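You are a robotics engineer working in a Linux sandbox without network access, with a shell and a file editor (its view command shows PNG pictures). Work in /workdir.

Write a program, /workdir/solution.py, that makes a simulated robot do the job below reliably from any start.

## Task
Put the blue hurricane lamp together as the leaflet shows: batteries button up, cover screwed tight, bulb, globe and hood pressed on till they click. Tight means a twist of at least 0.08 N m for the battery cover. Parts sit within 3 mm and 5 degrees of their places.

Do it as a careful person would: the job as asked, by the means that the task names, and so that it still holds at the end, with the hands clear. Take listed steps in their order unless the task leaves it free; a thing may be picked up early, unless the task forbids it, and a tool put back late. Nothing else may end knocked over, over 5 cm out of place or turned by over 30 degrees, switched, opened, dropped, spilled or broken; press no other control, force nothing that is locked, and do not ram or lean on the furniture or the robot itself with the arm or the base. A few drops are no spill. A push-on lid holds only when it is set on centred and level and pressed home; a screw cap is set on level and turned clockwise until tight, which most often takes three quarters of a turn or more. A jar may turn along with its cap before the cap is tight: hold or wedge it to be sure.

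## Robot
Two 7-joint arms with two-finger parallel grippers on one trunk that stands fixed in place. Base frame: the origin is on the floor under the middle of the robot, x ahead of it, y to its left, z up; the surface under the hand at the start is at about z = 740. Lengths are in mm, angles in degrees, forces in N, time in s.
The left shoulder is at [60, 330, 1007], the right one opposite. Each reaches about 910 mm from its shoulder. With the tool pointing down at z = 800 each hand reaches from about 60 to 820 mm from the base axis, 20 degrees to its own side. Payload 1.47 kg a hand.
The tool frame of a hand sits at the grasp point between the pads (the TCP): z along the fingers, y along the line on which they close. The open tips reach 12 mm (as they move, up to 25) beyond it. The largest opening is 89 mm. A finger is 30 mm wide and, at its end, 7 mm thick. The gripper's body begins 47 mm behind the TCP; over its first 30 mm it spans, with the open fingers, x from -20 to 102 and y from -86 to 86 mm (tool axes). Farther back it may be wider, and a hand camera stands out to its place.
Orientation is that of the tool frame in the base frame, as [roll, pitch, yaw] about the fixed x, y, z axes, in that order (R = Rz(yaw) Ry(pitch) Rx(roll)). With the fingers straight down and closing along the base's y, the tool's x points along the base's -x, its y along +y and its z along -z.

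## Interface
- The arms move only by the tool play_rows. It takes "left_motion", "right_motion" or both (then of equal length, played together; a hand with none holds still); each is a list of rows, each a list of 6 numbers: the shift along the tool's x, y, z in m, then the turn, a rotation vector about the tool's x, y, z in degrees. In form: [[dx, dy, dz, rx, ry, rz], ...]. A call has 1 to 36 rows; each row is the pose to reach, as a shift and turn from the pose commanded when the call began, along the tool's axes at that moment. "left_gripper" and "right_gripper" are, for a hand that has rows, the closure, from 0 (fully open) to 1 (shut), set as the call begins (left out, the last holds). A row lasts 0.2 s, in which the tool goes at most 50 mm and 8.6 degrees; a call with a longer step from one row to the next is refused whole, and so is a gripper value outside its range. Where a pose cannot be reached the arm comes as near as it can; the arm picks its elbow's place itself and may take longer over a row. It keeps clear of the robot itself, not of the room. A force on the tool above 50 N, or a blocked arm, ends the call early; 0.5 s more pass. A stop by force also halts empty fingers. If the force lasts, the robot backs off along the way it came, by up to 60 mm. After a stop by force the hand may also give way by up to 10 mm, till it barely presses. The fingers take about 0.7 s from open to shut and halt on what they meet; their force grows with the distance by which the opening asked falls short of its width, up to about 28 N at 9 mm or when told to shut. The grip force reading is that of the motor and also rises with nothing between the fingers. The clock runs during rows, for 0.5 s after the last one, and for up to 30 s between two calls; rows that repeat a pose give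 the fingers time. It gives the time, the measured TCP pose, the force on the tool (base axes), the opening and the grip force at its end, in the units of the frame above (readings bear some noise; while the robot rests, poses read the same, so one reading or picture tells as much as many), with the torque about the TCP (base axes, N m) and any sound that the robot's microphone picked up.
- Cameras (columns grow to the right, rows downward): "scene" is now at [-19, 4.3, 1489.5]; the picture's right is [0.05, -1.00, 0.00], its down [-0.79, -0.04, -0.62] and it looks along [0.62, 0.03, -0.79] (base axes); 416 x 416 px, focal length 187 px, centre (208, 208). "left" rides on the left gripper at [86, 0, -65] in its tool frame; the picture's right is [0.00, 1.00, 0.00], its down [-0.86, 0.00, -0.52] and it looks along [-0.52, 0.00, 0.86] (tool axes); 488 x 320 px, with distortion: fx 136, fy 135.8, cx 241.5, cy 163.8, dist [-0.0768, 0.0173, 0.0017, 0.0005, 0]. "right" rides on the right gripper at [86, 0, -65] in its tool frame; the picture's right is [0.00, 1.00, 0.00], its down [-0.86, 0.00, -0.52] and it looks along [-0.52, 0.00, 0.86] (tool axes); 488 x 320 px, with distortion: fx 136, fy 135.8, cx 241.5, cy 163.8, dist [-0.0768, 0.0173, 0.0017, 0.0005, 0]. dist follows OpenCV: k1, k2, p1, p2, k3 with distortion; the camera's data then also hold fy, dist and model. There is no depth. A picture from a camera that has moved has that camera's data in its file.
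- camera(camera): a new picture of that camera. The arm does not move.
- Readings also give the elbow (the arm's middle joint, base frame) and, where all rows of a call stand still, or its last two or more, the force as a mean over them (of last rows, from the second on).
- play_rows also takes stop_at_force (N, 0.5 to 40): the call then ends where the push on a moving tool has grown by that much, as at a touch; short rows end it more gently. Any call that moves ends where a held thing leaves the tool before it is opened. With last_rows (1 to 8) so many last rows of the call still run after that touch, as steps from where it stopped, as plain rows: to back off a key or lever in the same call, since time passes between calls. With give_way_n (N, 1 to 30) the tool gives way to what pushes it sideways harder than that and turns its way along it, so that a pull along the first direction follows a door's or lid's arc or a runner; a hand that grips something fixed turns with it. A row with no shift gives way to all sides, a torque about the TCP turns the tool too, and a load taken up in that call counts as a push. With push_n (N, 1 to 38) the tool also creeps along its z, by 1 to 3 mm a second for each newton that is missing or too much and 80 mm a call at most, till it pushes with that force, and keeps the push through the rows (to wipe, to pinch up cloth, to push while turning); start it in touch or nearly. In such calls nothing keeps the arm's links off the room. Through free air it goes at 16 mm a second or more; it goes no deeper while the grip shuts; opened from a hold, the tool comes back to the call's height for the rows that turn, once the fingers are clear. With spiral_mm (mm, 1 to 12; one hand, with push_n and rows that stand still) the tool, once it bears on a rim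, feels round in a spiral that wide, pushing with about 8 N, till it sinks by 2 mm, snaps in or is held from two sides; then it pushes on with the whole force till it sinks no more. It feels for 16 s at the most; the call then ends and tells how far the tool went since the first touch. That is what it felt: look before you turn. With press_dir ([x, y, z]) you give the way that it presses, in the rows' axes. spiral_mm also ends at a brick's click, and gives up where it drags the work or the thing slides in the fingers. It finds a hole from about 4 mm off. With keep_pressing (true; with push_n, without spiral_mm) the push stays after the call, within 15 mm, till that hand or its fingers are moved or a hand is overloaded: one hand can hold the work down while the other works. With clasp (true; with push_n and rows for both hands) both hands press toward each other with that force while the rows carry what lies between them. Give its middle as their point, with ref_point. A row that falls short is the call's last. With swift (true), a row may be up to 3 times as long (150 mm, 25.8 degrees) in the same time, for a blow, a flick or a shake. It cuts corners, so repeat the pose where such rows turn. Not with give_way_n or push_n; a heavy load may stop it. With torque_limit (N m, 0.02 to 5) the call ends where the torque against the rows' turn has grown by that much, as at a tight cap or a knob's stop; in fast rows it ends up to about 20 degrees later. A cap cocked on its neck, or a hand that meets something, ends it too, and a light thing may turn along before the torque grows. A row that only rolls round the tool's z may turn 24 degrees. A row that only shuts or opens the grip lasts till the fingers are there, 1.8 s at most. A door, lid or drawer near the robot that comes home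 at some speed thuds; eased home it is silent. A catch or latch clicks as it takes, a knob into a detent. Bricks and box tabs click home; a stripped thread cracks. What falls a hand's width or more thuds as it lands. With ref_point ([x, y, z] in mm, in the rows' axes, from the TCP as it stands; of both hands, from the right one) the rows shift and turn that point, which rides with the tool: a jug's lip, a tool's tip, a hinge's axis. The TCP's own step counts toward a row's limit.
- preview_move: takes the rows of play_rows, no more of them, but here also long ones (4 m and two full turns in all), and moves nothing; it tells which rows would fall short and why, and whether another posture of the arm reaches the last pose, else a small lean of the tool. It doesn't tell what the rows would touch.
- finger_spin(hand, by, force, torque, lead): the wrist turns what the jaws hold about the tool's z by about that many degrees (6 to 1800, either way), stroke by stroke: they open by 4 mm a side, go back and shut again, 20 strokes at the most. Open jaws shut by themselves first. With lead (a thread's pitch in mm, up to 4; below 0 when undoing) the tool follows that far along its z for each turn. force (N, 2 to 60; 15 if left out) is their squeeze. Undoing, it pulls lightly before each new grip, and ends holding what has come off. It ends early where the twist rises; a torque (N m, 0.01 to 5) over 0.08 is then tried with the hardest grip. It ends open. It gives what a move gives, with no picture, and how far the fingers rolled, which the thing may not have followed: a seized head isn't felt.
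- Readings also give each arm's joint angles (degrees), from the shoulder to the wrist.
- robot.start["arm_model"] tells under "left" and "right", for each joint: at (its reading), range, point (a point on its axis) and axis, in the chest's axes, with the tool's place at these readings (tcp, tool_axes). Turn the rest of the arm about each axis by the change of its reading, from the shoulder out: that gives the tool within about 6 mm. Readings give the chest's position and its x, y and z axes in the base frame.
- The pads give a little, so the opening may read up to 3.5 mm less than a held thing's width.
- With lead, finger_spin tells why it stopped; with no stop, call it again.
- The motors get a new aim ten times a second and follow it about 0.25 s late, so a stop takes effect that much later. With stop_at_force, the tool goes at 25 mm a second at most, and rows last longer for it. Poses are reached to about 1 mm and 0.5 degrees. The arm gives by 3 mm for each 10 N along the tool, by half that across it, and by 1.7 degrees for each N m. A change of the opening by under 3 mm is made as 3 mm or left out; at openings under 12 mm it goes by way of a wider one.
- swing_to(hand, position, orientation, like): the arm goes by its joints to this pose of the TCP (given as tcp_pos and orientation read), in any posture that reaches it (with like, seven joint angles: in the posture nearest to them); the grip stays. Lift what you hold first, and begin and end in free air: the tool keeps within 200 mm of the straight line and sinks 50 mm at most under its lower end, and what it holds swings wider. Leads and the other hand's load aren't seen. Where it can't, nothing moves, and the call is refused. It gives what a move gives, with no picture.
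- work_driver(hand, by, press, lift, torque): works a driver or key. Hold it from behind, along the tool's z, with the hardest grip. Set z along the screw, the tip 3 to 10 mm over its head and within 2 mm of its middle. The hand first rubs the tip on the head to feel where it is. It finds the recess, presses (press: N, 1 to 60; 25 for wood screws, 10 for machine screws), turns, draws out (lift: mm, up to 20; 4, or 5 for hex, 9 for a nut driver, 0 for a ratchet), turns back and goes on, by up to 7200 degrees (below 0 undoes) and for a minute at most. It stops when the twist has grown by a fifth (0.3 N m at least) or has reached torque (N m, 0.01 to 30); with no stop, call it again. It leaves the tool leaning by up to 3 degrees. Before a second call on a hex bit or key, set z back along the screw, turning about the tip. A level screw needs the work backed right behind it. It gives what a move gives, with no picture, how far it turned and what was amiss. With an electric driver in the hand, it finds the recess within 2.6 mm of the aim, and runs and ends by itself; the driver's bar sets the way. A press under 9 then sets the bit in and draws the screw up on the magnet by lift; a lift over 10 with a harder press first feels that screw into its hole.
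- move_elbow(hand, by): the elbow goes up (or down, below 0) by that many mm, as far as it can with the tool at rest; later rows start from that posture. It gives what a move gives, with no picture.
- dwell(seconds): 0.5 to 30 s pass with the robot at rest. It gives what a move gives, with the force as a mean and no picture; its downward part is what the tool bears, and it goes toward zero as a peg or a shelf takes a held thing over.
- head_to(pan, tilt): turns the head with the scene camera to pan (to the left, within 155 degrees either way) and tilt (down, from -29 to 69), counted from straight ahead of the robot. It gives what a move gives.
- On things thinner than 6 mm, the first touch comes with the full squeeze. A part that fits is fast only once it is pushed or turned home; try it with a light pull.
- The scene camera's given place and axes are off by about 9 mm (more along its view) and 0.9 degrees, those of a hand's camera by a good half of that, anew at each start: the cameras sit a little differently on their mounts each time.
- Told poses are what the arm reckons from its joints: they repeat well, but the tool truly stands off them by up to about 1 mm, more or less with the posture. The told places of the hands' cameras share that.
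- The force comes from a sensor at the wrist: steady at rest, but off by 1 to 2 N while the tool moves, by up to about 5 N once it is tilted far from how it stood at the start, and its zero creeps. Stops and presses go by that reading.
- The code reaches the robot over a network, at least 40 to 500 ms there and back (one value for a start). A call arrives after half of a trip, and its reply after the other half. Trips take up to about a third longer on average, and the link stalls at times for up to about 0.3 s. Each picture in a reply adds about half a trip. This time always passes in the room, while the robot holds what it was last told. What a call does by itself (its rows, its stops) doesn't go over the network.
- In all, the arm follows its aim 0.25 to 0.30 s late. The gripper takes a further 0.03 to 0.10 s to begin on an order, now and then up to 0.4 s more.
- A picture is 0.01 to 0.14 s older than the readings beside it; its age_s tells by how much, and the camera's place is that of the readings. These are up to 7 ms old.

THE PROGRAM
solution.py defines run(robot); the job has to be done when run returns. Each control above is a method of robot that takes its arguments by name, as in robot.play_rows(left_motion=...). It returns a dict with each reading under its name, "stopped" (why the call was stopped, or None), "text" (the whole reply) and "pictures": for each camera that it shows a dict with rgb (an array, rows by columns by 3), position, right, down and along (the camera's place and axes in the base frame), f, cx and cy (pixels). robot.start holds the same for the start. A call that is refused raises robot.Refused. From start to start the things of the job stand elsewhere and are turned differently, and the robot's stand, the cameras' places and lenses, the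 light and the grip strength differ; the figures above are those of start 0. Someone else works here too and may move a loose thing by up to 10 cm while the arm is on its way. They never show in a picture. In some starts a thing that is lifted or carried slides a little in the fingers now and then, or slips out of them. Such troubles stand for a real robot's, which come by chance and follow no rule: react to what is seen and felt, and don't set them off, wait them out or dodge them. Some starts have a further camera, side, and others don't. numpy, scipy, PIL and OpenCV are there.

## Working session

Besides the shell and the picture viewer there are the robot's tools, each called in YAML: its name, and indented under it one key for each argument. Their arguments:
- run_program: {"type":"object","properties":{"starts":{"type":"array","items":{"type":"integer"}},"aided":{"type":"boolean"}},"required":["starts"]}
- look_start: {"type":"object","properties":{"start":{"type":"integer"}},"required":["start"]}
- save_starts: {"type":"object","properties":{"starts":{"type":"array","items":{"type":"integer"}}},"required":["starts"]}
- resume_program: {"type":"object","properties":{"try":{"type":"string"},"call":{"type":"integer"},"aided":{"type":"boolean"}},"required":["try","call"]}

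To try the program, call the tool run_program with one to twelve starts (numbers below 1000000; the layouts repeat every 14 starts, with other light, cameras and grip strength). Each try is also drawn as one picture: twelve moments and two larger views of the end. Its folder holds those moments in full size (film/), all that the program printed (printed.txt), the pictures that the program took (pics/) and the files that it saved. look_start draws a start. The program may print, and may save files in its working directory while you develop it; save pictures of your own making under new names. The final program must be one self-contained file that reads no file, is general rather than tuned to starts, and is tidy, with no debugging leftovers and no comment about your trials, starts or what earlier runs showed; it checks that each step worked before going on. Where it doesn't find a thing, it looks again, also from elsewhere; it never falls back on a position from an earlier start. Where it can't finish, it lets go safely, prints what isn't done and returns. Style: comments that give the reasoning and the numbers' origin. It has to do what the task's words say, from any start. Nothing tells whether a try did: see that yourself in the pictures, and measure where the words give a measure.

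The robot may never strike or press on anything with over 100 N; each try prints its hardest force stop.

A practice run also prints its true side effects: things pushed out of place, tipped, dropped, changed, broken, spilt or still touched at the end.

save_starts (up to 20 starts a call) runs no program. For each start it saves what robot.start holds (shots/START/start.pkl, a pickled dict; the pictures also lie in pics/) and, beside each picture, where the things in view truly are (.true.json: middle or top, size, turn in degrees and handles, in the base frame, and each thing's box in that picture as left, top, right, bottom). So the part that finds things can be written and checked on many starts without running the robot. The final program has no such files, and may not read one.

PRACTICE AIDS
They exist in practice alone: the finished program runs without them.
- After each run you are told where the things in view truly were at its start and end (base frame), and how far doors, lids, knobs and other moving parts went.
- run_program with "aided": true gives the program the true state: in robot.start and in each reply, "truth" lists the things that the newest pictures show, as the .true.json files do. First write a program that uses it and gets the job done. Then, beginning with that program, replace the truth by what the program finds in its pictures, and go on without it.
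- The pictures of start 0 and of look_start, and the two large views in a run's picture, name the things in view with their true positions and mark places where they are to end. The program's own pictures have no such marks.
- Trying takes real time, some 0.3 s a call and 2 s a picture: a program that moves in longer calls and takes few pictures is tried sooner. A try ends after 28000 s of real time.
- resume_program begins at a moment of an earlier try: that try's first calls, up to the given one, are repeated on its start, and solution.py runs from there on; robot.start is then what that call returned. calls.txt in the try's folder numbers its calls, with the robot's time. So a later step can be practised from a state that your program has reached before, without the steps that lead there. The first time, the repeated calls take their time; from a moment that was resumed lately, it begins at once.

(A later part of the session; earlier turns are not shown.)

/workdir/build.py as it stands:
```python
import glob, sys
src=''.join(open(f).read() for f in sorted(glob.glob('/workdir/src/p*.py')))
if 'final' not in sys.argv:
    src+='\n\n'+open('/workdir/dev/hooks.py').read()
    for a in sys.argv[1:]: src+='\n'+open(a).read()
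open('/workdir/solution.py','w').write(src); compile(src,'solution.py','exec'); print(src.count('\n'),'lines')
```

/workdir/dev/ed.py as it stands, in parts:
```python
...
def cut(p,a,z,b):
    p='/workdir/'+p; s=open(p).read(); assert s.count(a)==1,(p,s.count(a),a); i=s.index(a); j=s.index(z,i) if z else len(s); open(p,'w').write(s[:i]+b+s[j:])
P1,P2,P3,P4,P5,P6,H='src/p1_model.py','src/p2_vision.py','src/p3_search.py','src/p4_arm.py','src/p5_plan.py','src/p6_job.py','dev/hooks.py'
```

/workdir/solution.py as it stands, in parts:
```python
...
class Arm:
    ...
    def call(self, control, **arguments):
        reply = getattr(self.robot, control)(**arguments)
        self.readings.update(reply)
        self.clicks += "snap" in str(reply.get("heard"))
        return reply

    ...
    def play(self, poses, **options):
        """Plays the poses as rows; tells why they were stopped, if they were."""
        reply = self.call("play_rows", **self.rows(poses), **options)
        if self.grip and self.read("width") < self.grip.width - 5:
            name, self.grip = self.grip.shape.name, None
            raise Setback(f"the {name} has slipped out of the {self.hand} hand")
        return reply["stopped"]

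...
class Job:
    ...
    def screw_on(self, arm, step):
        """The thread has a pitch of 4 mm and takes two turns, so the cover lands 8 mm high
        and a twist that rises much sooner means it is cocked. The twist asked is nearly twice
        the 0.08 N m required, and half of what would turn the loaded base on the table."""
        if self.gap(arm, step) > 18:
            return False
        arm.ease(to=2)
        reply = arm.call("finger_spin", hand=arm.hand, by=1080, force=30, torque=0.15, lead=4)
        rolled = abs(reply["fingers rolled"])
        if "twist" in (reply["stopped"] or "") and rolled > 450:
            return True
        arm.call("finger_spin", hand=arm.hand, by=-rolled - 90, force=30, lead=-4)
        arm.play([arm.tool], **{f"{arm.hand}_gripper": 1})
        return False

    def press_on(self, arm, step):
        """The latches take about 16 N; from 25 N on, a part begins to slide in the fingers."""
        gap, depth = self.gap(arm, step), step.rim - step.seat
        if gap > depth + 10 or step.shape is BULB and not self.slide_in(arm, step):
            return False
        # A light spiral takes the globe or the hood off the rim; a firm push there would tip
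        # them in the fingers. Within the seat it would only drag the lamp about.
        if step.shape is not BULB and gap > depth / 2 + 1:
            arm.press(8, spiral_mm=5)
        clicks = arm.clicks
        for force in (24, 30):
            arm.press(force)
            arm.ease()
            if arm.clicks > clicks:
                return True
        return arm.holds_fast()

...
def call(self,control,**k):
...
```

```bash
cd /workdir; cat src/p2_vision.py src/p3_search.py
```

```text
# ------------------------------------------------------------------------------ pictures

# A tone is (brightness, blue against red, green against both) on a log scale, so that
# exposure and colour cast drop out of any difference between two tones.
TONE_AXES = np.array([[0.2, 0.2, 0.2], [-1.0, 0.0, 1.0], [-1.0, 2.0, -1.0]], np.float32)
# Each material's usual tone less that of the table's wood, in the order of their numbers.
TONES = np.array([[0, 0, 0], [-0.3, 1.4, 0.05], [-0.45, 0.6, -0.05], [-1.1, 0.7, -0.05],
                  [-0.35, -1.2, 1.15], [0.3, 0.6, 0], [0, 0, 0]])
Edges = namedtuple("Edges", "points pixels normals contrast")


class View:
    """One picture from a hand camera. mount is the hand's estimate of how its camera sits
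    off the told place: a shift (mm) and a turn (degrees) in the camera's axes."""

    def __init__(self, picture, tool, width, mount):
        axes = np.transpose([picture[key] for key in ("right", "down", "along")])
        self.told = pose(picture["position"], spin(rotvec(axes)))
        self.tool, self.width, self.mount = tool, width, mount
        self.focal = np.array([picture["f"], picture.get("fy", picture["f"])])
        self.centre = np.array([picture["cx"], picture["cy"]])
        self.lens = np.array(picture.get("dist", [0] * 5), float)
        self.colour = cv2.GaussianBlur(picture["rgb"].astype(np.float32), (0, 0), 0.6)
        self.size = np.array(self.colour.shape[1::-1])
        self.mask_hand()
        # The offset tames the grain of near-black pixels.
        self.tone = np.log(self.colour + 0.06 * np.median(self.colour) + 1) @ TONE_AXES.T
        # Wood is the reddish tone that fills most of the table's middle, in front of the robot.
        middle = np.mgrid[250:800:10, -100:500:10, TABLE:TABLE + 1].reshape(3, -1).T
        pixels = self.project(middle)
        steep = unit(middle - self.frame[:3, 3])[:, 2] < -0.4
        wood = self.nearest(self.tone, pixels[self.shows(middle, pixels) & steep])
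        if (wood[:, 1] < -0.3).sum() < 30:
            wood = self.tone.reshape(-1, 3)
        self.tone -= np.median(wood[wood[:, 1] <= max(-0.3, wood[:, 1].min())], axis=0)

    @property
    def frame(self):
        return self.told @ pose(self.mount[:3], spin(self.mount[3:]))

    def mask_hand(self):
        """Works out, for each pixel, the range at which the hand itself gets in the way."""
        columns, rows = self.size // 2
        pixels = (np.mgrid[:rows, :columns][::-1].reshape(2, -1).T * 2 + 0.5 - self.centre)
        flat = cv2.undistortPoints((pixels / self.focal)[:, None], np.eye(3), self.lens)[:, 0]
        camera = inverse(self.tool) @ self.frame
        rays = unit(np.c_[flat, np.ones(len(flat))]) @ camera[:3, :3].T + 1e-9
        free = np.full(len(rays), np.inf)
        for box in hand_boxes(self.width)[:-1]:
            low, high = ((corner - camera[:3, 3]) / rays for corner in box)
            near, far = np.minimum(low, high).max(1), np.maximum(low, high).min(1)
            free = np.where((0 < near) & (near < far), np.minimum(free, near), free)
        free = ndimage.minimum_filter(free.reshape(rows, columns), 3)
        self.free = free.repeat(2, 0).repeat(2, 1)

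    def cover(self, parts):
        """The pixels that the parts take up, with a fringe."""
        covered = np.zeros(self.size[::-1], np.uint8)
        for part in parts:
            corners = self.project(part.hull).astype(np.int32)
            cv2.fillConvexPoly(covered, cv2.convexHull(corners), 1)
        return cv2.dilate(covered, np.ones((7, 7), np.uint8)) > 0

    def project(self, points):
        frame = self.frame
        local = (points - frame[:3, 3]) @ frame[:3, :3]
        # The picture's corners lie about 3 out; clipping keeps the lens polynomial sane.
        x, y = np.clip(local[..., :2] / np.maximum(local[..., 2:], 1e-3), -4, 4).T
        k1, k2, p1, p2, k3 = self.lens
        r2 = x * x + y * y
        gain = 1 + r2 * (k1 + r2 * (k2 + r2 * k3))
        return np.array([x * gain + 2 * p1 * x * y + p2 * (r2 + 2 * x * x),
                         y * gain + 2 * p2 * x * y + p1 * (r2 + 2 * y * y)]).T * self.focal + self.centre

    def shows(self, points, pixels):
        """Which points are in the picture and not behind the hand."""
        inside = ((pixels > 3) & (pixels < self.size - 4)).all(-1)
        ranges = np.linalg.norm(points - self.frame[:3, 3], axis=-1)
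        return inside & (ranges < self.nearest(self.free, pixels))

    def nearest(self, image, pixels):
        index = np.clip(np.rint(pixels), 0, self.size - 1).astype(int)
        return image[index[..., 1], index[..., 0]]

    def smooth(self, image, pixels):
        return cv2.remap(image, pixels.astype(np.float32), None, cv2.INTER_CUBIC,
                         borderMode=cv2.BORDER_REPLICATE)

    def gradients(self, edges):
        """How many pixels each edge point moves along its normal per mm along x, y and z."""
        moved = self.project(edges.points + 0.1 * np.eye(3)[:, None]) - edges.pixels
        return (moved * edges.normals).sum(-1).T / 0.1

    def edges(self, part, others=()):
        """The edges that the part should show, and the change of tone across each."""
        eye = self.frame[:3, 3]
        per_pixel = np.linalg.norm(eye - part.middle) / self.focal[0]
        points, tangents = part.shape.outline(carry(inverse(part.frame), eye), 2.5 * per_pixel)
        points, tangents = carry(part.frame, points), tangents @ part.frame[:3, :3].T
        pixels = self.project(points)
        keep = self.shows(points, pixels)
        points, tangents, pixels = points[keep], tangents[keep], pixels[keep]
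        normals = unit(self.project(points + 0.1 * tangents) - pixels)[:, ::-1] * (1, -1)
        # Three rays per point: at it, and a pixel and a half to either side.
        sight = points - eye
        aside = unit(np.cross(tangents, sight))
        rate = ((self.project(points + 0.1 * aside) - pixels) * normals).sum(1) / 0.1
        aside *= 1.5 / np.where(abs(rate) < 1e-3, 1e-3, rate)[:, None]
        rays = unit(np.vstack([sight, sight - aside, sight + aside]))
        ranges, material = part.cast(eye, rays)
        own = np.isfinite(ranges)
        # A ray that misses ends on the table, unless it runs nearly level or meets the hand.
        hand = self.nearest(self.free, np.vstack([pixels + k * normals for k in (0, -1.5, 1.5)]))
        material[~own] = np.where((rays[:, 2] < -0.3) & np.isinf(hand), WOOD, UNKNOWN)[~own]
        for other in others:
            offset = other.middle - eye
            if other is part or not (np.linalg.norm(np.cross(rays, offset), axis=1)
                                     < np.hypot(other.shape.radius, other.shape.height / 2)).any():
                continue
            other_ranges, other_material = other.cast(eye, rays)
            nearer = other_ranges < ranges
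            ranges[nearer], material[nearer] = other_ranges[nearer], other_material[nearer]
            own[nearer] = False
        _, before, after = material.reshape(3, -1)
        keep = ((ranges[:len(points)] > np.linalg.norm(sight, axis=1) - 2.5)
                & (before != after) & own.reshape(3, -1)[1:].any(0))
        known = (before != UNKNOWN) & (after != UNKNOWN)
        contrast = unit(TONES[after] - TONES[before]) * known[:, None]
        return Edges(points[keep], pixels[keep], normals[keep], contrast[keep])

    def likeness(self, edges, pixels):
        """From -1 to 1: is there an edge of the expected kind at these pixels (edge, try, 2)?"""
        across = 1.5 * edges.normals[:, None]
        change = self.nearest(self.tone, pixels + across) - self.nearest(self.tone, pixels - across)
        size = np.linalg.norm(change, axis=-1)
        along = np.where(edges.contrast.any(1)[:, None],
                         (change * edges.contrast[:, None]).sum(-1), 0.6 * size)
        return along / np.hypot(size, 0.2)

    def scan(self, edges, shifts):
        """The edges' mean likeness with their part moved by each of the shifts."""
        edges = Edges(*(field[::len(field) // 50 + 1] for field in edges))
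        pixels = self.project(edges.points[:, None] + shifts.reshape(-1, 3))
        scores = self.likeness(edges, pixels).sum(0) / (len(edges.points) + 5)
        return scores.reshape(shifts.shape[:-1])

    def match(self, edges, reach):
        """Each edge's true place along its normal, within reach pixels, and a weight."""
        steps = np.arange(-reach - 1, reach + 1.1, 0.5)
        pixels = edges.pixels[:, None] + steps[:, None] * edges.normals[:, None]
        colours = self.smooth(self.colour, pixels)
        slope = np.linalg.norm(colours[:, 2:] - colours[:, :-2], axis=2)
        left, middle, right = slope[:, :-2], slope[:, 1:-1], slope[:, 2:]
        steps = steps[2:-2]
        merit = (np.maximum(self.likeness(edges, pixels[:, 2:-2]), 0)
                 * ((middle >= left) & (middle > right)) * middle / (middle + 4))
        best = np.arange(len(merit)), (merit * np.exp(-(steps / reach) ** 2)).argmax(1)
        bend = np.minimum(left[best] - 2 * middle[best] + right[best], -1e-6)
        peak = np.clip((left[best] - right[best]) / bend / 2, -1, 1)
        return steps[best[1]] + 0.5 * peak, merit[best]


# ------------------------------------------------------------------------------ fitting

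# How freely a fit may shift (mm) and turn (degrees) things: a part that rests on the table
# (base axes), a camera on its mount (the task gives 5 mm, more along the view, and half a
# degree), and each single picture (the arm stands up to 1 mm off its told pose).
ON_TABLE = np.array([30, 30, 0.02, 0.01, 0.01, 30])
MOUNT_PLAY = np.array([5, 5, 10, 0.8, 0.8, 0.8])
PICTURE_PLAY = np.array([0.7, 0.7, 0.7, 0.1, 0.1, 0.1])
EDGE_NOISE = 0.6  # pixels


def in_hand(view, part):
    """Axes (across the view, along it, between the jaws) and the freedom in them of a part
    in the hand. The jaws centre and square it, but it can slide and swivel between the pads.
    Only a large part shows its range by its size."""
    jaws = view.tool[:3, 1]
    across = unit(np.cross(part.middle - view.frame[:3, 3], jaws))
    depth, swivel = (3, 4) if part.shape.radius > 15 else (0.2, 0.5)
    return (np.c_[across, np.cross(jaws, across), jaws],
            np.array([3, depth, 0.3, 0.5, 0.5, swivel]))


def fit(views, parts, others=(), reaches=(6, 4, 3, 2, 2), play=None, mounts=(),
        mount_play=MOUNT_PLAY):
    """Moves the parts, and the given camera mounts, until the edges that they should show
    lie on the pictures' edges (Gauss-Newton; one round per reach, in pixels, of the search
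    for those edges). play maps a part to (axes, its freedom in these axes)."""
    anchors = [(part.middle, part.frame[:3, :3].copy()) for part in parts]
    first_mounts = [mount.copy() for mount in mounts]
    size = 6 * (len(parts) + len(mounts))
    blocks = [slice(i, i + 6) for i in range(0, size, 6)]
    for reach in reaches:
        # The normal equations; the last column holds their right-hand side.
        system = np.zeros((size, size + 1))
        for view in views:
            axes, eye = view.frame[:3, :3], view.frame[:3, 3]
            own = np.diag(np.r_[np.zeros(size + 1), PICTURE_PLAY ** -2])
            for part, block in zip(parts, blocks):
                edges = view.edges(part, [*parts, *others])
                if len(edges.points) < 6:
                    continue
                miss, merit = view.match(edges, reach)
                shift = view.gradients(edges)
                rows = np.zeros((len(miss), size + 7))
                rows[:, size] = miss
                rows[:, block] = np.c_[shift, np.radians(np.cross(edges.points - part.middle, shift))]
                rows[:, -6:] = -np.c_[shift @ axes,
                                      np.radians(np.cross(edges.points - eye, shift)) @ axes]
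                for mount, mount_block in zip(mounts, blocks[len(parts):]):
                    rows[:, mount_block] = rows[:, -6:] * (mount is view.mount)
                weight = merit / (1 + (3 * miss / reach) ** 2) / EDGE_NOISE ** 2
                own += rows.T @ (rows * weight[:, None])
            # The picture's own pose error (the last six unknowns) is eliminated here.
            system += own[:size, :-6] - own[:size, -6:] @ np.linalg.solve(own[-6:, -6:], own[-6:, :-6])
        for part, block, (middle, rotation) in zip(parts, blocks, anchors):
            axes, freedom = (play or {}).get(part, (np.eye(3), ON_TABLE))
            axes = np.kron(np.eye(2), axes) / freedom
            strayed = np.r_[part.middle - middle, rotvec(part.frame[:3, :3] @ rotation.T)]
            system[block, block] += axes @ axes.T
            system[block, size] -= axes @ axes.T @ strayed
        for mount, block, first in zip(mounts, blocks[len(parts):], first_mounts):
            system[block, block] += np.diag(mount_play ** -2.0)
            system[block, size] -= (mount - first) / mount_play ** 2
        steps = np.linalg.solve(system[:, :size], system[:, size]).reshape(-1, 6)
        for part, step in zip(parts, steps):
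            middle = part.middle
            part.frame = pose(middle + step[:3], spin(step[3:])) @ pose(-middle) @ part.frame
        for mount, step in zip(mounts, steps[len(parts):]):
            mount += step


def agreement(views, part, others=()):
    """How much of the part's outline the pictures bear out (0 where they hardly show it)."""
    scores = [np.zeros(8)]
    for view in views:
        edges = view.edges(part, others)
        scores.append(view.likeness(edges, edges.pixels[:, None])[:, 0])
    return np.concatenate(scores).mean()


# ------------------------------------------------------------------------------ searching

# The table as a grid of cells, as far as the arms can reach.
CELL = 4.0
CORNER = np.array([150.0, -450.0])
CELLS = np.moveaxis(np.mgrid[:225, :300], 0, -1) * CELL + CORNER
SHIFTS = np.moveaxis(np.mgrid[-15:16:2.5, -15:16:2.5, :1], 0, -1)[:, :, 0]


def cell_of(points):
    """The index into the grid of the cell under each point."""
    index = np.rint((points[..., :2] - CORNER) / CELL).astype(int)
    return tuple(np.moveaxis(np.clip(index, 0, np.array(CELLS.shape[:2]) - 1), -1, 0))


def tones_at(views, places, height, known=()):
    """Each view's tone at this height over the places; NaN where it has no fair sight of them."""
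    points = np.insert(places, 2, TABLE + height, axis=-1)
    tones = []
    for view in views:
        pixels, eye = view.project(points), view.frame[:3, 3]
        fair = (view.shows(points, pixels) & ~view.nearest(view.cover(known), pixels)
                & (unit(points - eye)[..., 2] < -0.35))
        tones.append(np.where(fair[..., None], view.nearest(view.tone, pixels), np.nan))
    return np.array(tones)


def seeds(views, shape, height, known, area):
    """Places where the views agree on a blob of about the shape's size and colour."""
    tones = tones_at(views, CELLS, height, known)
    bright, blue, green = np.moveaxis(tones, -1, 0)
    coloured = {BLUE: (blue > 0.9) & (bright < 0.15), YELLOW: green > 0.5,
                PALE: (blue > 0.35) & (bright > -0.05)}[shape.colour]
    seen = np.isfinite(blue).sum(0) + 0.5
    solid, coloured = ((blue > 0.35) | (green > 0.5)).sum(0) / seen, coloured.sum(0) / seen

    def blur(image, radii):
        return cv2.GaussianBlur(image, (0, 0), radii * shape.radius / CELL)

    merit = (blur(solid, 0.5) - blur(solid, 1.5)) * blur(coloured, 1) * area
    peaks = (merit == ndimage.maximum_filter(merit, 7)) & (merit > 0.003)
    return CELLS[peaks][np.argsort(-merit[peaks])[:6]]


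def guesses(views, shape, known=(), area=True, slack=0):
    """Ways that the shape may rest in the views, the likeliest first. Each view may put it
    up to slack mm apart, for cameras whose mounts aren't known yet."""
    found = []
    for tilt, headings in shape.rests:
        height = min(Part.resting(shape, CORNER, 0, tilt).middle[2] - TABLE, 25)
        for place in seeds(views, shape, height, known, area):
            middle = np.append(place, TABLE + height)
            near = sorted((view for view in views if view.shows(middle, view.project(middle))),
                          key=lambda view: np.linalg.norm(view.frame[:3, 3] - middle))[:4]
            scores = np.zeros((len(headings), *SHIFTS.shape[:2]))
            for view, (k, heading) in itertools.product(near, enumerate(headings)):
                score = view.scan(view.edges(Part.resting(shape, place, heading, tilt)), SHIFTS)
                scores[k] += ndimage.maximum_filter(score, 1 + 2 * round(slack / 2.5)) / len(near)
            # Slack makes a plateau of the best score; smoothing picks the middle of it.
            scores += 0.1 * ndimage.uniform_filter(scores, (1, 5, 5))
            k, i, j = np.unravel_index(scores.argmax(), scores.shape)
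            found.append((scores.max(),
                          Part.resting(shape, place + SHIFTS[i, j, :2], headings[k], tilt)))
    return [part for _, part in sorted(found, key=lambda entry: -entry[0])]


def apart(part, others):
    return all(np.linalg.norm((part.middle - other.middle)[:2])
               > 0.8 * (part.shape.radius + other.shape.radius) for other in others)


def find(views, shape, count, known, area, earlier, margin):
    """Up to count parts of this shape, besides the known parts, that beat a look-alike by the
    margin. Where such parts were seen earlier in the job is worth a try as well."""
    tried = guesses(views, shape, known, area)[:count + 3]
    tried += [Part(shape, part.frame) for part in earlier if part.shape is shape]
    for part in tried:
        fit(views, [part], known, reaches=(4, 3, 2))
    found = []
    for score, part in sorted(((agreement(views, part, known), part) for part in tried),
                              key=lambda entry: -entry[0]):
        if score > shape.mimic + margin and len(found) < count and apart(part, [*known, *found]):
            found.append(part)
    return found


def nudge(view, part, others, shifts):
    """Moves the part by the shift at which the view shows it best; near ones are favoured."""
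    shifts = shifts.reshape(-1, 3)
    scores = view.scan(view.edges(part, others), shifts) - 0.01 * np.linalg.norm(shifts, axis=1)
    part.frame = shifted(part.frame, shifts[scores.argmax()])


def oddness(views, places, height, known=()):
    """How far from wood the places look: the lower quartile over the views, which ignores
    glare and whatever merely hides a place from some side. NaN where nothing is seen."""
    _, blue, green = np.moveaxis(tones_at(views, places, height, known), -1, 0)
    odd = np.sort(np.maximum(blue, green - 0.2), axis=0)
    return np.take_along_axis(odd, np.isfinite(odd).sum(0)[None] // 4, 0)[0]


def table_top(views):
    """The table's cells. Its edges run along the base's axes; the floor is bluer by 0.3."""
    wood = oddness(views, CELLS, 0) < 0.17
    near = (350 < CELLS[:, 0, 0]) & (CELLS[:, 0, 0] < 700)
    table = np.zeros(wood.shape, bool)
    columns = longest_run(wood[near].mean(0) > 0.25)
    table[longest_run(wood[:, columns].mean(1) > 0.25), columns] = True
    return table


def longest_run(flags):
    labels, _ = ndimage.label(ndimage.median_filter(flags, 9))
    runs = ndimage.find_objects(labels) or [(slice(0, 0),)]
    return max(runs, key=lambda run: run[0].stop - run[0].start)[0]


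def survey_relief(views, table, known):
    """The height of whatever stands on the table besides the known parts, cell by cell."""
    odd = oddness(views, CELLS, 5, known)
    level = ndimage.median_filter(np.nan_to_num(odd, nan=1), 3)
    # Low things of wood, like a holder, stand out only against the table right round them.
    things = (level > 0.35) | (level - ndimage.grey_opening(level, 19) > 0.13)
    things = ndimage.binary_opening(things & table & np.isfinite(odd), np.ones((3, 3)))
    # A thing goes up for as long as the views see no wood past it.
    relief, standing = np.where(things, 20.0, 0), np.ones(things.sum(), bool)
    for height in range(20, 300, 20):
        standing &= oddness(views, CELLS[things], height, known) > 0.35
        relief[things] += 20 * standing
    # What is this tall is the leaflet. Its face leans back by 31 degrees, taken here as 25.
    face = 20 + np.cumsum(relief > 150, axis=0) * CELL / np.tan(np.radians(25))
    return TABLE + np.where(relief > 150, np.minimum(relief, face), relief)


class Terrain:
    """What the hand has to keep clear of, as a map of heights."""

    def __init__(self, relief, parts):
        heights = relief.copy()
        for part in parts:
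            near = np.linalg.norm(CELLS - part.middle[:2], axis=-1) < 70
            eye = part.middle + 5000 * UP
            rays = unit(np.insert(CELLS[near], 2, part.middle[2], axis=1) - eye)
            heights[near] = np.maximum(heights[near], eye[2] + part.cast(eye, rays)[0] * rays[:, 2])
        # Widened by 4, 8, 16 and 28 mm: from the least room that will do to room for travel.
        self.levels = [cv2.dilate(heights, cv2.getStructuringElement(cv2.MORPH_ELLIPSE, (size, size)))
                       for size in (3, 5, 9, 15)]

    def crowding(self, points):
        """The cost of putting a body's points there: 0 with room all round, inf with none."""
        cells = cell_of(points)
        for level, cost in zip(self.levels, (np.inf, 6, 2, 1)):
            if (points[:, 2] < level[cells] + 1).any():
                return cost
        return 0

    def lift(self, points):
        """How far a body's points must rise to travel: 20 mm over all that is known, and
        over the height of a loose part (66 mm) that someone may have put in the way."""
        floor = np.maximum(self.levels[-1][cell_of(points)] + 20, TABLE + 75)
        return (floor - points[:, 2]).max()
```

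```bash
cd /workdir; cat dev/ed.py; cat lg.sh; cat dev/hooks.py; cat dev/f4.py; cat dev/r.py
```

```text
def rep(p,a,b):
    p='/workdir/'+p; s=open(p).read(); assert s.count(a)==1,(p,s.count(a),a); open(p,'w').write(s.replace(a,b))
def cut(p,a,z,b):
    p='/workdir/'+p; s=open(p).read(); assert s.count(a)==1,(p,s.count(a),a); i=s.index(a); j=s.index(z,i) if z else len(s); open(p,'w').write(s[:i]+b+s[j:])
P1,P2,P3,P4,P5,P6,H='src/p1_model.py','src/p2_vision.py','src/p3_search.py','src/p4_arm.py','src/p5_plan.py','src/p6_job.py','dev/hooks.py'
#!/bin/bash
grep -v "^#.*play_rows\|swing_to\|preview\|^#.*camera\|^    " runs/$1/log.txt | cut -c1-${2:-170}
# ---- dev logging
import time, traceback, pickle, builtins
np.set_printoptions(precision=1,suppress=True,linewidth=220)
LOG=[]; STATE=dict(n=0,truth=[],pics=0,clock=0)
def log(*a):
    LOG.append(' '.join(map(str,a)))
    with open('log.txt','a') as f: f.write(LOG[-1]+'\n')
def print(*a): log('PRINT',*a); builtins.print(f"[{STATE['n']}]",*a)
_call=Arm.call
def call(self,control,**k):
    t0=time.time()
    try: r=_call(self,control,**k)
    except self.robot.Refused as e: log('REFUSED',control,e); raise
    STATE['n']+=1; STATE['clock']=r.get('clock',STATE['clock'])
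    if r.get('truth') and control=='camera': STATE['truth']=r['truth']
    extra=[l for l in r['text'].split('\n') if not l.startswith(('clock','left_','right_','chest','head','left joints','right joints'))] if control!='camera' else ''
    o={a:(b if not a.endswith('motion') else len(b)) for a,b in k.items() if a not in('hand','like','position','orientation','press_dir','camera')}
    log(f"#{STATE['n']} {STATE['clock']} {self.hand[0]} {control} {list(o.values())} at {self.tool[:3,3]} F {self.read('contact_force')} w {self.read('width')} j {self.read('joint angles').round().astype(int)} el {self.read('elbow')[2]:.0f}",extra or '')
    return r
Arm.call=call
_cf=Arm.can_follow
def can_follow(self,c):
    try: t=self.robot.preview_move(**self.rows(c))['text']
    except self.robot.Refused as e: t='REFUSED '+str(e)
    STATE['n']+=1
    log('  preview',self.hand,len(c),t[:200]); return 'every row is in reach' in t
Arm.can_follow=can_follow
def _draw(v,parts,others,name):
    im=cv2.resize((255*(v.colour.clip(0,255)/255.)**.75).astype(np.uint8)[:,:,::-1],None,fx=2,fy=2,interpolation=cv2.INTER_CUBIC)
    for p in parts:
        for q in (v.edges(p,[*parts,*others]).pixels+.5)*2-.5: cv2.circle(im,(int(q[0]*8),int(q[1]*8)),4,(0,0,255),-1,cv2.LINE_AA,3)
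    cv2.imwrite(name,im)
_look=Arm.look
def look(self):
    v=_look(self); STATE['view']=v; v.n=STATE['n']; return v
Arm.look=look
def _tr(p):
    c=[t for t in STATE['truth'] if p.shape.name in t['name'] and 'holder' not in t['name'] and (p.shape.name!='battery' or 'yellow' in t['name'])]
    if not c: return ''
    m=carry(p.frame,[0,0,20]) if p.shape.name=='base' else p.middle
    t=min(c,key=lambda t:np.linalg.norm(np.array(t['centre'])-m)); return f"err {m-t['centre']} at {[round(c) for c in t['centre']]} y{t['yaw']:.0f} tilt {t['tilt']}/{lean(p.axis):.0f}"
def _th(arm):
    p=arm.load; c=[t for t in STATE['truth'] if p.shape.name in t['name'] and 'holder' not in t['name'] and (p.shape.name!='battery' or 'yellow' in t['name'])]
    if not c: return ''
    t=min(c,key=lambda t:np.linalg.norm(np.array(t['centre'])-p.middle)); return carry(inverse(arm.tool),t['centre'])
_sight=Job.sight
def sight(self,arm,part=None):
    f0=part.frame.copy() if part else None; h0=arm.grip.held.copy() if arm.grip else None
    STATE.setdefault('dump',[]).append(dict(n=STATE['n']+1,hand=arm.hand,mount=arm.mount.copy(),width=float(arm.read('width')),tool=arm.tool,held=h0,load=arm.grip and arm.grip.shape.name,part=None if part is None else self.parts.index(part),parts=[(p.shape.name,p.frame.copy()) for p in self.parts],todo=len(self.to_do),wells=[w.copy() for w in self.wells]))
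    try: return _sight(self,arm,part)
    finally:
        STATE['dump'][-1]['truth']=STATE['truth']
        v=STATE['view']; ts=[t for t in (part,arm.load if arm.grip else None) if t]; o=[p for p in self.parts if p is not part]
        if part: log(f"  sight {part.shape.name} moved {part.frame[:3,3]-f0[:3,3]} {rotvec(part.frame[:3,:3]@f0[:3,:3].T)[2]:.1f} agree {agreement([v],part,ts+o):.2f}",_tr(part),'mount',arm.mount[:3])
        if arm.grip: d=arm.grip.held; log(f"  held {arm.grip.shape.name} moved {d[:3,3]-h0[:3,3]} {rotvec(d[:3,:3]@h0[:3,:3].T)} agree {agreement([v],ts[-1],ts+o):.2f}",_tr(ts[-1]),'TRUEHELD',_th(arm))
        _draw(v,ts,o,f"fit_{STATE['n']:03d}.jpg")
Job.sight=sight
_survey=Job.survey
def survey(self):
    t0=time.process_time(); _survey(self)
    log('SURVEY',f'{time.process_time()-t0:.0f}s cpu',[a.mount for a in self.arms])
    for p in self.parts: log('   ',p.shape.name,p.middle,f'tilt {lean(p.axis):.0f} head {bearing(p.axis):.0f}')
    h=self.terrain().levels[0]; f=cv2.applyColorMap(((h-TABLE).clip(0,255)).astype(np.uint8),cv2.COLORMAP_TURBO); f[self.table&(h<=TABLE)]=90
    cv2.imwrite(f"map_{STATE['n']:03d}.png",f[::-1,::-1])
    pickle.dump(dict(relief=self.relief,table=self.table,parts=[(p.shape.name,p.frame) for p in self.parts],mounts=[a.mount for a in self.arms]),open(f"survey_{STATE['n']:03d}.pkl",'wb'))
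Job.survey=survey
_choose=Job.choose
def choose(self,step):
    t0=time.process_time(); e=_choose(self,step)
    log(f"CHOOSE {step.shape.name} {e.arm.hand} grip {[g is e.grip for g in step.grips+step.spares].index(True)} cost {e.pick.cost:.1f}+{e.put.cost:.1f} pick {e.pick.tool[:3,3]} tw {e.arm.attitude(e.pick.tool)[1]:.0f} put {e.put.tool[:3,3]} tw {e.arm.attitude(e.put.tool)[1]:.0f} {time.process_time()-t0:.1f}s")
    return e
Job.choose=choose
for _n in ('slide_in','screw_on','press_on'):
    def _w(f,_n=_n):
        def g(self,arm,step,*a):
            g0=self.gap(arm,step); r=f(self,arm,step,*a); log(f"FASTEN {step.shape.name} gap {g0:.1f} -> {self.gap(arm,step) if arm.grip else 0:.1f} {r}"); return r
        return g
    setattr(Job,_n,_w(getattr(Job,_n)))
_advance=Job.advance
def advance(self):
    pickle.dump(dict(todo=len(self.to_do),wells=self.wells,parts=[(p.shape.name,p.frame) for p in self.parts],pieces=self.lamp.shape.pieces,relief=self.relief,table=self.table,mounts=[a.mount for a in self.arms],flags=(self.calibrated,self.surveyed,self.errands,self.setbacks)),open(f"state_{STATE['n']:03d}.pkl",'wb'))
    _advance(self)
Job.advance=advance
def restore(path):
    s=pickle.load(open(path,'rb')); SH={x.name:x for x in (BASE,BATTERY,COVER,BULB,GLOBE,HOOD)}; _init=Job.__init__
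    def init(self,robot):
        _init(self,robot); self.to_do=LEAFLET[-s['todo']:]; self.wells=s['wells']; self.lamp,*self.loose=[Part(SH[n],f) for n,f in s['parts']]
        self.lamp.shape=Shape('base',BLUE,BASE.rests,s['pieces'],BASE.holes); self.relief,self.table=s['relief'],s['table']
        for a,m in zip(self.arms,s['mounts']): a.mount[:]=m
        self.calibrated,self.surveyed,self.errands,self.setbacks=s['flags']; STATE['n']=int(path.split('_')[-1][:-4])
    Job.__init__=init
_run=run
def run(robot):
    t0=time.time()
    try: _run(robot)
    except Exception: log(traceback.format_exc()); raise
    finally:
        pickle.dump(STATE.get('dump',[]),open('sights.pkl','wb')); builtins.print(f"{STATE['n']} calls, clock {STATE['clock']}, real {time.time()-t0:.0f}s")
_c2=Arm.call; ONCE=[1]
def call2(self,control,**k):
    if control=='finger_spin' and ONCE: ONCE.pop(); k['by']=300
    return _c2(self,control,**k)
Arm.call=call2
_adv=Job.advance
def adv(self):
    _adv(self)
    if len(self.to_do)<4: self.to_do=[]
Job.advance=adv
restore('/workdir/runs/036_start112/state_260.pkl')
```

```bash
cd /workdir; cut -c1-330 runs/041_start112/log.txt | head -70; ls runs/041_start112 runs/041_start112/film
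```

```text
#261 543.4 l swing_to [] at [ 380.2  480.2 1089.5] F [-0.3  0.3 -0.3] w 47.5 j [ -20  -24   -4  120   -1   84 -114] el 1296 
#262 544.4 r swing_to [] at [ 379.9 -330.1 1089.7] F [-0.2 -0.3 -0.1] w 57.6 j [  1 -30  -1 125   0  86 -90] el 1286 
  preview left 15 every row is in reach
CHOOSE cover left grip 1 cost 0.1+0.0 pick [ 467.1 -112.6  816.6] tw 2 put [534.6  65.7 846.6] tw 3 0.2s
#264 545.7 l play_rows [1, 0.45945945945945943] at [ 380.2  480.2 1089.5] F [-0.1  0.1 -0.2] w 47.5 j [ -20  -24   -4  120   -1   84 -114] el 1296 
#265 551.9 l play_rows [27] at [ 466.8 -112.6  848.6] F [-0.2  0.1 -0.2] w 47.5 j [ 21  37  34  92 -23  58  16] el 1215 
#266 551.9 l camera [] at [ 466.8 -112.6  848.6] F [-0.2  0.1 -0.2] w 47.5 j [ 21  37  34  92 -23  58  16] el 1215 
  sight cover moved [ 1.8 -0.9  0. ] 0.9 agree 0.79 err [ 0.9 -1.5  0. ] at [468, -112, 773] y-151 tilt 0/0 mount [ 2.4 -1.   0.7]
#267 553.5 l play_rows [2] at [ 468.9 -113.   848.5] F [-0.3  0.1 -0.4] w 47.5 j [ 21  37  33  91 -23  59  17] el 1214 
#268 555.8 l play_rows [7, 5] at [ 469.4 -113.5  816.5] F [-0.3  0.  -0.2] w 47.5 j [ 22  40  32  93 -24  54  18] el 1204 
#269 557.1 l play_rows [1, 1.0] at [ 469.4 -113.5  816.7] F [ 0.1  0.4 -0.1] w 30.7 j [ 22  40  32  93 -24  54  18] el 1204 
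#270 558.5 l play_rows [3] at [ 469.3 -113.7  857.1] F [ 0.   0.1 -1.2] w 30.7 j [ 21  36  33  91 -22  59  16] el 1217 
#271 558.5 l camera [] at [ 469.3 -113.7  857.1] F [ 0.   0.1 -1.2] w 30.7 j [ 21  36  33  91 -22  59  16] el 1217 
  held cover moved [-1.  -0.1 -0.1] [ 0.4 -0.7  0. ] agree 0.84 err [ 1.8 -0.7  0.6] at [467, -113, 813] y-150 tilt 0/0 TRUEHELD [-2.4  1.  44.1]
  preview left 6 every row is in reach
#273 562.0 l play_rows [10] at [534.   66.1 917.3] F [-0.3  0.  -1.1] w 30.7 j [  3  18  30 105 -10  59  10] el 1272 
#274 562.0 l camera [] at [534.   66.1 917.3] F [-0.3  0.  -1.1] w 30.7 j [  3  18  30 105 -10  59  10] el 1272 
  sight base moved [1.7 0.6 0. ] 9.0 agree 0.75 err [1.3 0.3 0. ] at [535, 66, 760] y-145 tilt 0/0 mount [ 2.4 -1.   0.7]
  held cover moved [-0.1  0.1  1. ] [0.1 0.4 0. ] agree 0.84 err [ 1.5 -1.  -1.2] at [532, 67, 874] y-132 tilt 0/1 TRUEHELD [-2.7 -0.  43.3]
#275 563.9 l play_rows [3] at [537.7  66.9 916.9] F [-0.2  0.  -1.3] w 30.7 j [  4  18  28 104 -10  59  18] el 1270 
#276 566.6 l play_rows [10, 5] at [536.   66.4 869.6] F [-0.3  0.3 -1.2] w 30.7 j [  2  22  30 108 -13  53  21] el 1261 
#277 566.6 l camera [] at [536.   66.4 869.6] F [-0.3  0.3 -1.2] w 30.7 j [  2  22  30 108 -13  53  21] el 1261 
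  sight base moved [-0.  -0.3  0. ] -0.6 agree 0.82 err [1.3 0.1 0. ] at [535, 66, 760] y-145 tilt 0/0 mount [ 2.4 -1.   0.7]
  held cover moved [1.3 0.1 0.8] [ 0.   1.7 -0. ] agree 0.83 err [ 1.5 -1.2 -1.7] at [534, 67, 826] y-123 tilt 0/2 TRUEHELD [-2.3 -0.4 43.6]
#278 568.5 l play_rows [2] at [539.   66.3 866.3] F [-0.1  0.1 -1.2] w 30.7 j [  2  25  29 105 -13  55  20] el 1255 
#279 569.7 l play_rows [2] at [538.9  66.4 866.2] F [-0.2  0.1 -1.1] w 30.7 j [  2  24  29 105 -13  55  20] el 1255 
#280 572.1 l play_rows [15, 4] at [537.9  65.7 855.1] F [-1.7 -1.3 -1.9] w 30.7 j [  3  25  29 106 -14  54  20] el 1252 ["stopped in row 8 (left hand): the force on the tool changed by as much as was asked; the commanded pose now lies on the row's line, as far along as the tool got"]
#281 573.4 l play_rows [10, 4] at [537.9  65.7 855.1] F [-1.3 -0.5 -0.6] w 30.7 j [  3  25  29 106 -14  54  20] el 1252 ["stopped in row 3 (left hand): the force on the tool changed by as much as was asked; the commanded pose now lies on the row's line, as far along as the tool got"]
#282 574.6 l play_rows [2] at [538.   65.7 855.1] F [-2.6 -0.8  0. ] w 30.7 j [  3  25  29 106 -14  54  20] el 1252 
#283 593.9 l finger_spin [300, 30, 0.15, 4] at [535.8  66.5 853.1] F [ 0.  -0.2 -0.4] w 47.5 j [ -8  29  42 105 -22  57 -94] el 1243 ['fingers rolled: 300.0', 'strokes: 3']
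#284 620.5 l finger_spin [-390.0, 30, -4] at [536.8  64.7 859.2] F [-0.1 -0.2 -0.6] w 47.3 j [ 26  22   4 106  -1  54 102] el 1258 ['fingers rolled: -390.0', 'strokes: 3']
#285 621.8 l play_rows [1, 1] at [535.7  65.3 859.6] F [-3.6  1.3  1.1] w 30.7 j [ 26  22   4 106  -1  54 102] el 1259 
FASTEN cover gap 6.8 -> 11.3 False
PRINT The cover has not gone home.
#286 623.4 l play_rows [19] at [538.2  64.9 906.7] F [ 0.3  0.2 -0.4] w 0.0 j [ 24  19   6 102  -1  61  87] el 1267 ['stopped in row 5 (left hand): the held thing left the tool; the commanded pose is now the measured one']
PRINT Setback: the cover has slipped out of the left hand.
#287 629.6 l play_rows [27] at [ 378.8  479.8 1089.2] F [ 0.   0.  -0.3] w 0.0 j [  11  -28  -28  120  -13   85 -102] el 1287 
#288 631.2 l swing_to [] at [ 380.4  480.1 1090.3] F [-0.1  0.  -0.1] w 0.0 j [ -21  -24   -4  120   -1   84 -114] el 1296 
#289 633.2 l play_rows [1, 0.0] at [ 380.3  480.2 1090.3] F [-0.2  0.  -0.1] w 88.8 j [ -21  -24   -4  120   -1   84 -114] el 1296 
#290 634.8 r play_rows [4] at [ 379.9 -330.1 1089.7] F [-0.2 -0.4  0.1] w 57.6 j [  1 -30  -1 125   0  86 -90] el 1286 
#291 635.7 r swing_to [] at [ 379.9 -330.1 1089.7] F [-0.3 -0.4  0.2] w 57.6 j [  1 -30  -1 125   0  86 -90] el 1286 
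#292 637.1 r play_rows [1, 0.0] at [ 379.9 -330.1 1089.7] F [-0.3 -0.5  0.1] w 88.8 j [  1 -30  -1 125   0  86 -90] el 1286 
  preview left 8 every row is in reach
#294 644.3 l play_rows [31] at [ 534.2  325.1 1060.6] F [ 0.   0.2 -0.4] w 88.8 j [-28   0  33 102 -10  79  90] el 1300 
#295 645.7 l play_rows [3] at [ 540.4  320.  1059.9] F [-0.1  0.5 -0.2] w 88.8 j [-27   0  33 102 -10  79  97] el 1300 
#296 645.7 l camera [] at [ 540.4  320.  1059.9] F [-0.1  0.5 -0.2] w 88.8 j [-27   0  33 102 -10  79  97] el 1300 
  preview left 5 every row is in reach
#298 651.1 l play_rows [20] at [ 610.2  170.8 1059.8] F [-0.1  0.1 -0.3] w 88.8 j [-26  15  49  92 -12  69   8] el 1282 
#299 651.1 l camera [] at [ 610.2  170.8 1059.8] F [-0.1  0.1 -0.3] w 88.8 j [-26  15  49  92 -12  69   8] el 1282 
  preview left 5 every row is in reach
#301 656.1 l play_rows [18] at [ 509.5   89.9 1059.6] F [-0.2  0.  -0.3] w 88.8 j [-39  11  69  97  -1  77 -79] el 1291 
#302 656.1 l camera [] at [ 509.5   89.9 1059.6] F [-0.2  0.  -0.3] w 88.8 j [-39  11  69  97  -1  77 -79] el 1291 
  preview left 4 every row is in reach
#304 659.4 l play_rows [9] at [ 560.2  250.5 1059.9] F [ 0.   0.1 -0.3] w 88.8 j [ -48   23   67   86  -12   90 -120] el 1269 
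#305 659.4 l camera [] at [ 560.2  250.5 1059.9] F [ 0.   0.1 -0.3] w 88.8 j [ -48   23   67   86  -12   90 -120] el 1269 
#306 663.2 l play_rows [13] at [ 379.7  479.2 1091.1] F [ 0.1  0.1 -0.5] w 88.8 j [ -78  -33   38  119   20   88 -135] el 1274 
#307 665.2 l swing_to [] at [ 380.1  479.8 1089.5] F [-0.1  0.  -0.3] w 88.8 j [ -21  -24   -4  120   -1   84 -114] el 1296 
  preview right 8 every row is in reach
#309 671.8 r play_rows [28] at [ 540.9 -140.6 1060.8] F [-0.3 -0.3  0. ] w 88.8 j [ -3   9  32  92 -15  81 100] el 1290 
#310 671.8 r camera [] at [ 540.9 -140.6 1060.8] F [-0.3 -0.3  0. ] w 88.8 j [ -3   9  32  92 -15  81 100] el 1290 
  preview right 5 every row is in reach
#312 676.9 r play_rows [18] at [ 609.3   10.3 1060.3] F [-0.3 -0.3  0. ] w 88.8 j [  2  34  46  67 -26  78  13] el 1230 
#313 676.9 r camera [] at [ 609.3   10.3 1060.3] F [-0.3 -0.3  0. ] w 88.8 j [  2  34  46  67 -26  78  13] el 1230 
  preview right 5 every row is in reach
#315 681.9 r play_rows [18] at [ 510.4   89.5 1059.6] F [ 0.1 -0.5  0.2] w 88.8 j [  4  44  66  62 -30  92 -65] el 1204 
#316 681.9 r camera [] at [ 510.4   89.5 1059.6] F [ 0.1 -0.5  0.2] w 88.8 j [  4  44  66  62 -30  92 -65] el 1204 
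  preview right 4 every row is in reach
#318 685.1 r play_rows [9] at [ 560.6  -69.4 1059.9] F [ 0.  -0.4  0.3] w 88.8 j [ -17   44   75   66  -33  101 -110] el 1208 
#319 685.1 r camera [] at [ 560.6  -69.4 1059.9] F [ 0.  -0.4  0.3] w 88.8 j [ -17   44   75   66  -33  101 -110] el 1208 
#320 689.3 r play_rows [15] at [ 378.8 -330.2 1089.5] F [-0.2 -0.3  0.2] w 88.8 j [-114   48  139  123  -29   96  -57] el 1233 
runs/041_start112:
calls.txt
film
film.png
fit_266.jpg
fit_271.jpg
fit_274.jpg
fit_277.jpg
log.txt
pics
printed.txt
sights.pkl
solution.py
state_262.pkl
state_292.pkl
state_386.pkl
state_480.pkl
state_574.pkl
state_668.pkl
state_762.pkl
state_856.pkl

runs/041_start112/film:
00_0s.png
01_53s.png
02_109s.png
03_188s.png
04_309s.png
05_483s.png
06_773s.png
07_958s.png
08_1183s.png
09_1458s.png
10_1799s.png
11_2123s.png
```

```bash
cd /workdir; cat > dev/e.py <<'EOF'
from ed import *
cut(P6,'''        arm.call("finger_spin", hand=arm.hand, by=-rolled - 90''','''    def press_on(''','''        # Undoing ends by itself, with the cover in the fingers, once that is off the thread.
        arm.call("finger_spin", hand=arm.hand, by=-1440, force=30, lead=-4)
        arm.play([arm.tool], **{f"{arm.hand}_gripper": 1})
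        return False

''')
EOF
cd dev && python3 e.py; cd ..; python3 build.py dev/r.py dev/f4.py; tail -12 solution.py
```

```text
1476 lines
restore('/workdir/runs/036_start112/state_260.pkl')

_c2=Arm.call; ONCE=[1]
def call2(self,control,**k):
    if control=='finger_spin' and ONCE: ONCE.pop(); k['by']=300
    return _c2(self,control,**k)
Arm.call=call2
_adv=Job.advance
def adv(self):
    _adv(self)
    if len(self.to_do)<4: self.to_do=[]
Job.advance=adv
```

```bash
cd /workdir; echo "ERRANDS_PER_STEP=1" >> dev/f4.py; python3 build.py dev/r.py dev/f4.py
```

```text
1477 lines
```

resume_program:
  try: "036_start112"
  call: 260
  aided: true

```text
start 112: the program ran to its end; ended at 699 s after 40 calls; force stops 0; side effects: none; picture: runs/042_start112/film.png
truly, at the start (base frame, mm): lamp base middle [535.0, 66.0, 760.0], turned -145.0 degrees; yellow battery middle [353.0, 275.0, 770.0], turned -63.0 degrees; yellow battery middle [627.0, 339.0, 770.0], turned -43.0 degrees; yellow battery middle [489.0, 260.0, 770.0], turned 31.0 degrees; battery cover middle [468.0, -112.0, 773.0], turned -151.0 degrees; lamp bulb middle [423.0, 132.0, 751.0], turned -55.0 degrees; lamp globe middle [590.0, 216.0, 769.0], turned 7.0 degrees; lamp hood middle [671.0, -108.0, 763.0], turned 119.0 degrees; driftwood stick middle [600.0, 565.0, 747.0], turned -2.0 degrees; driftwood stick middle [620.0, 625.0, 747.0], turned -2.0 degrees; driftwood stick middle [590.0, 505.0, 747.0], turned 1.0 degrees
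truly, at the end (base frame, mm): lamp base middle [535.0, 67.0, 760.0], turned -155.0 degrees; battery cover middle [535.0, 67.0, 803.0], turned -133.0 degrees; lamp globe middle [590.0, 216.0, 769.0], turned 7.0 degrees; lamp hood middle [671.0, -108.0, 763.0], turned 119.0 degrees; driftwood stick middle [590.0, 505.0, 747.0], turned 1.0 degrees; driftwood stick middle [600.0, 565.0, 747.0], turned -2.0 degrees; driftwood stick middle [620.0, 625.0, 747.0], turned -2.0 degrees
[285] The cover has not gone home.
[300] The lamp is put together.
300 calls, clock 698.4, real 92s
```

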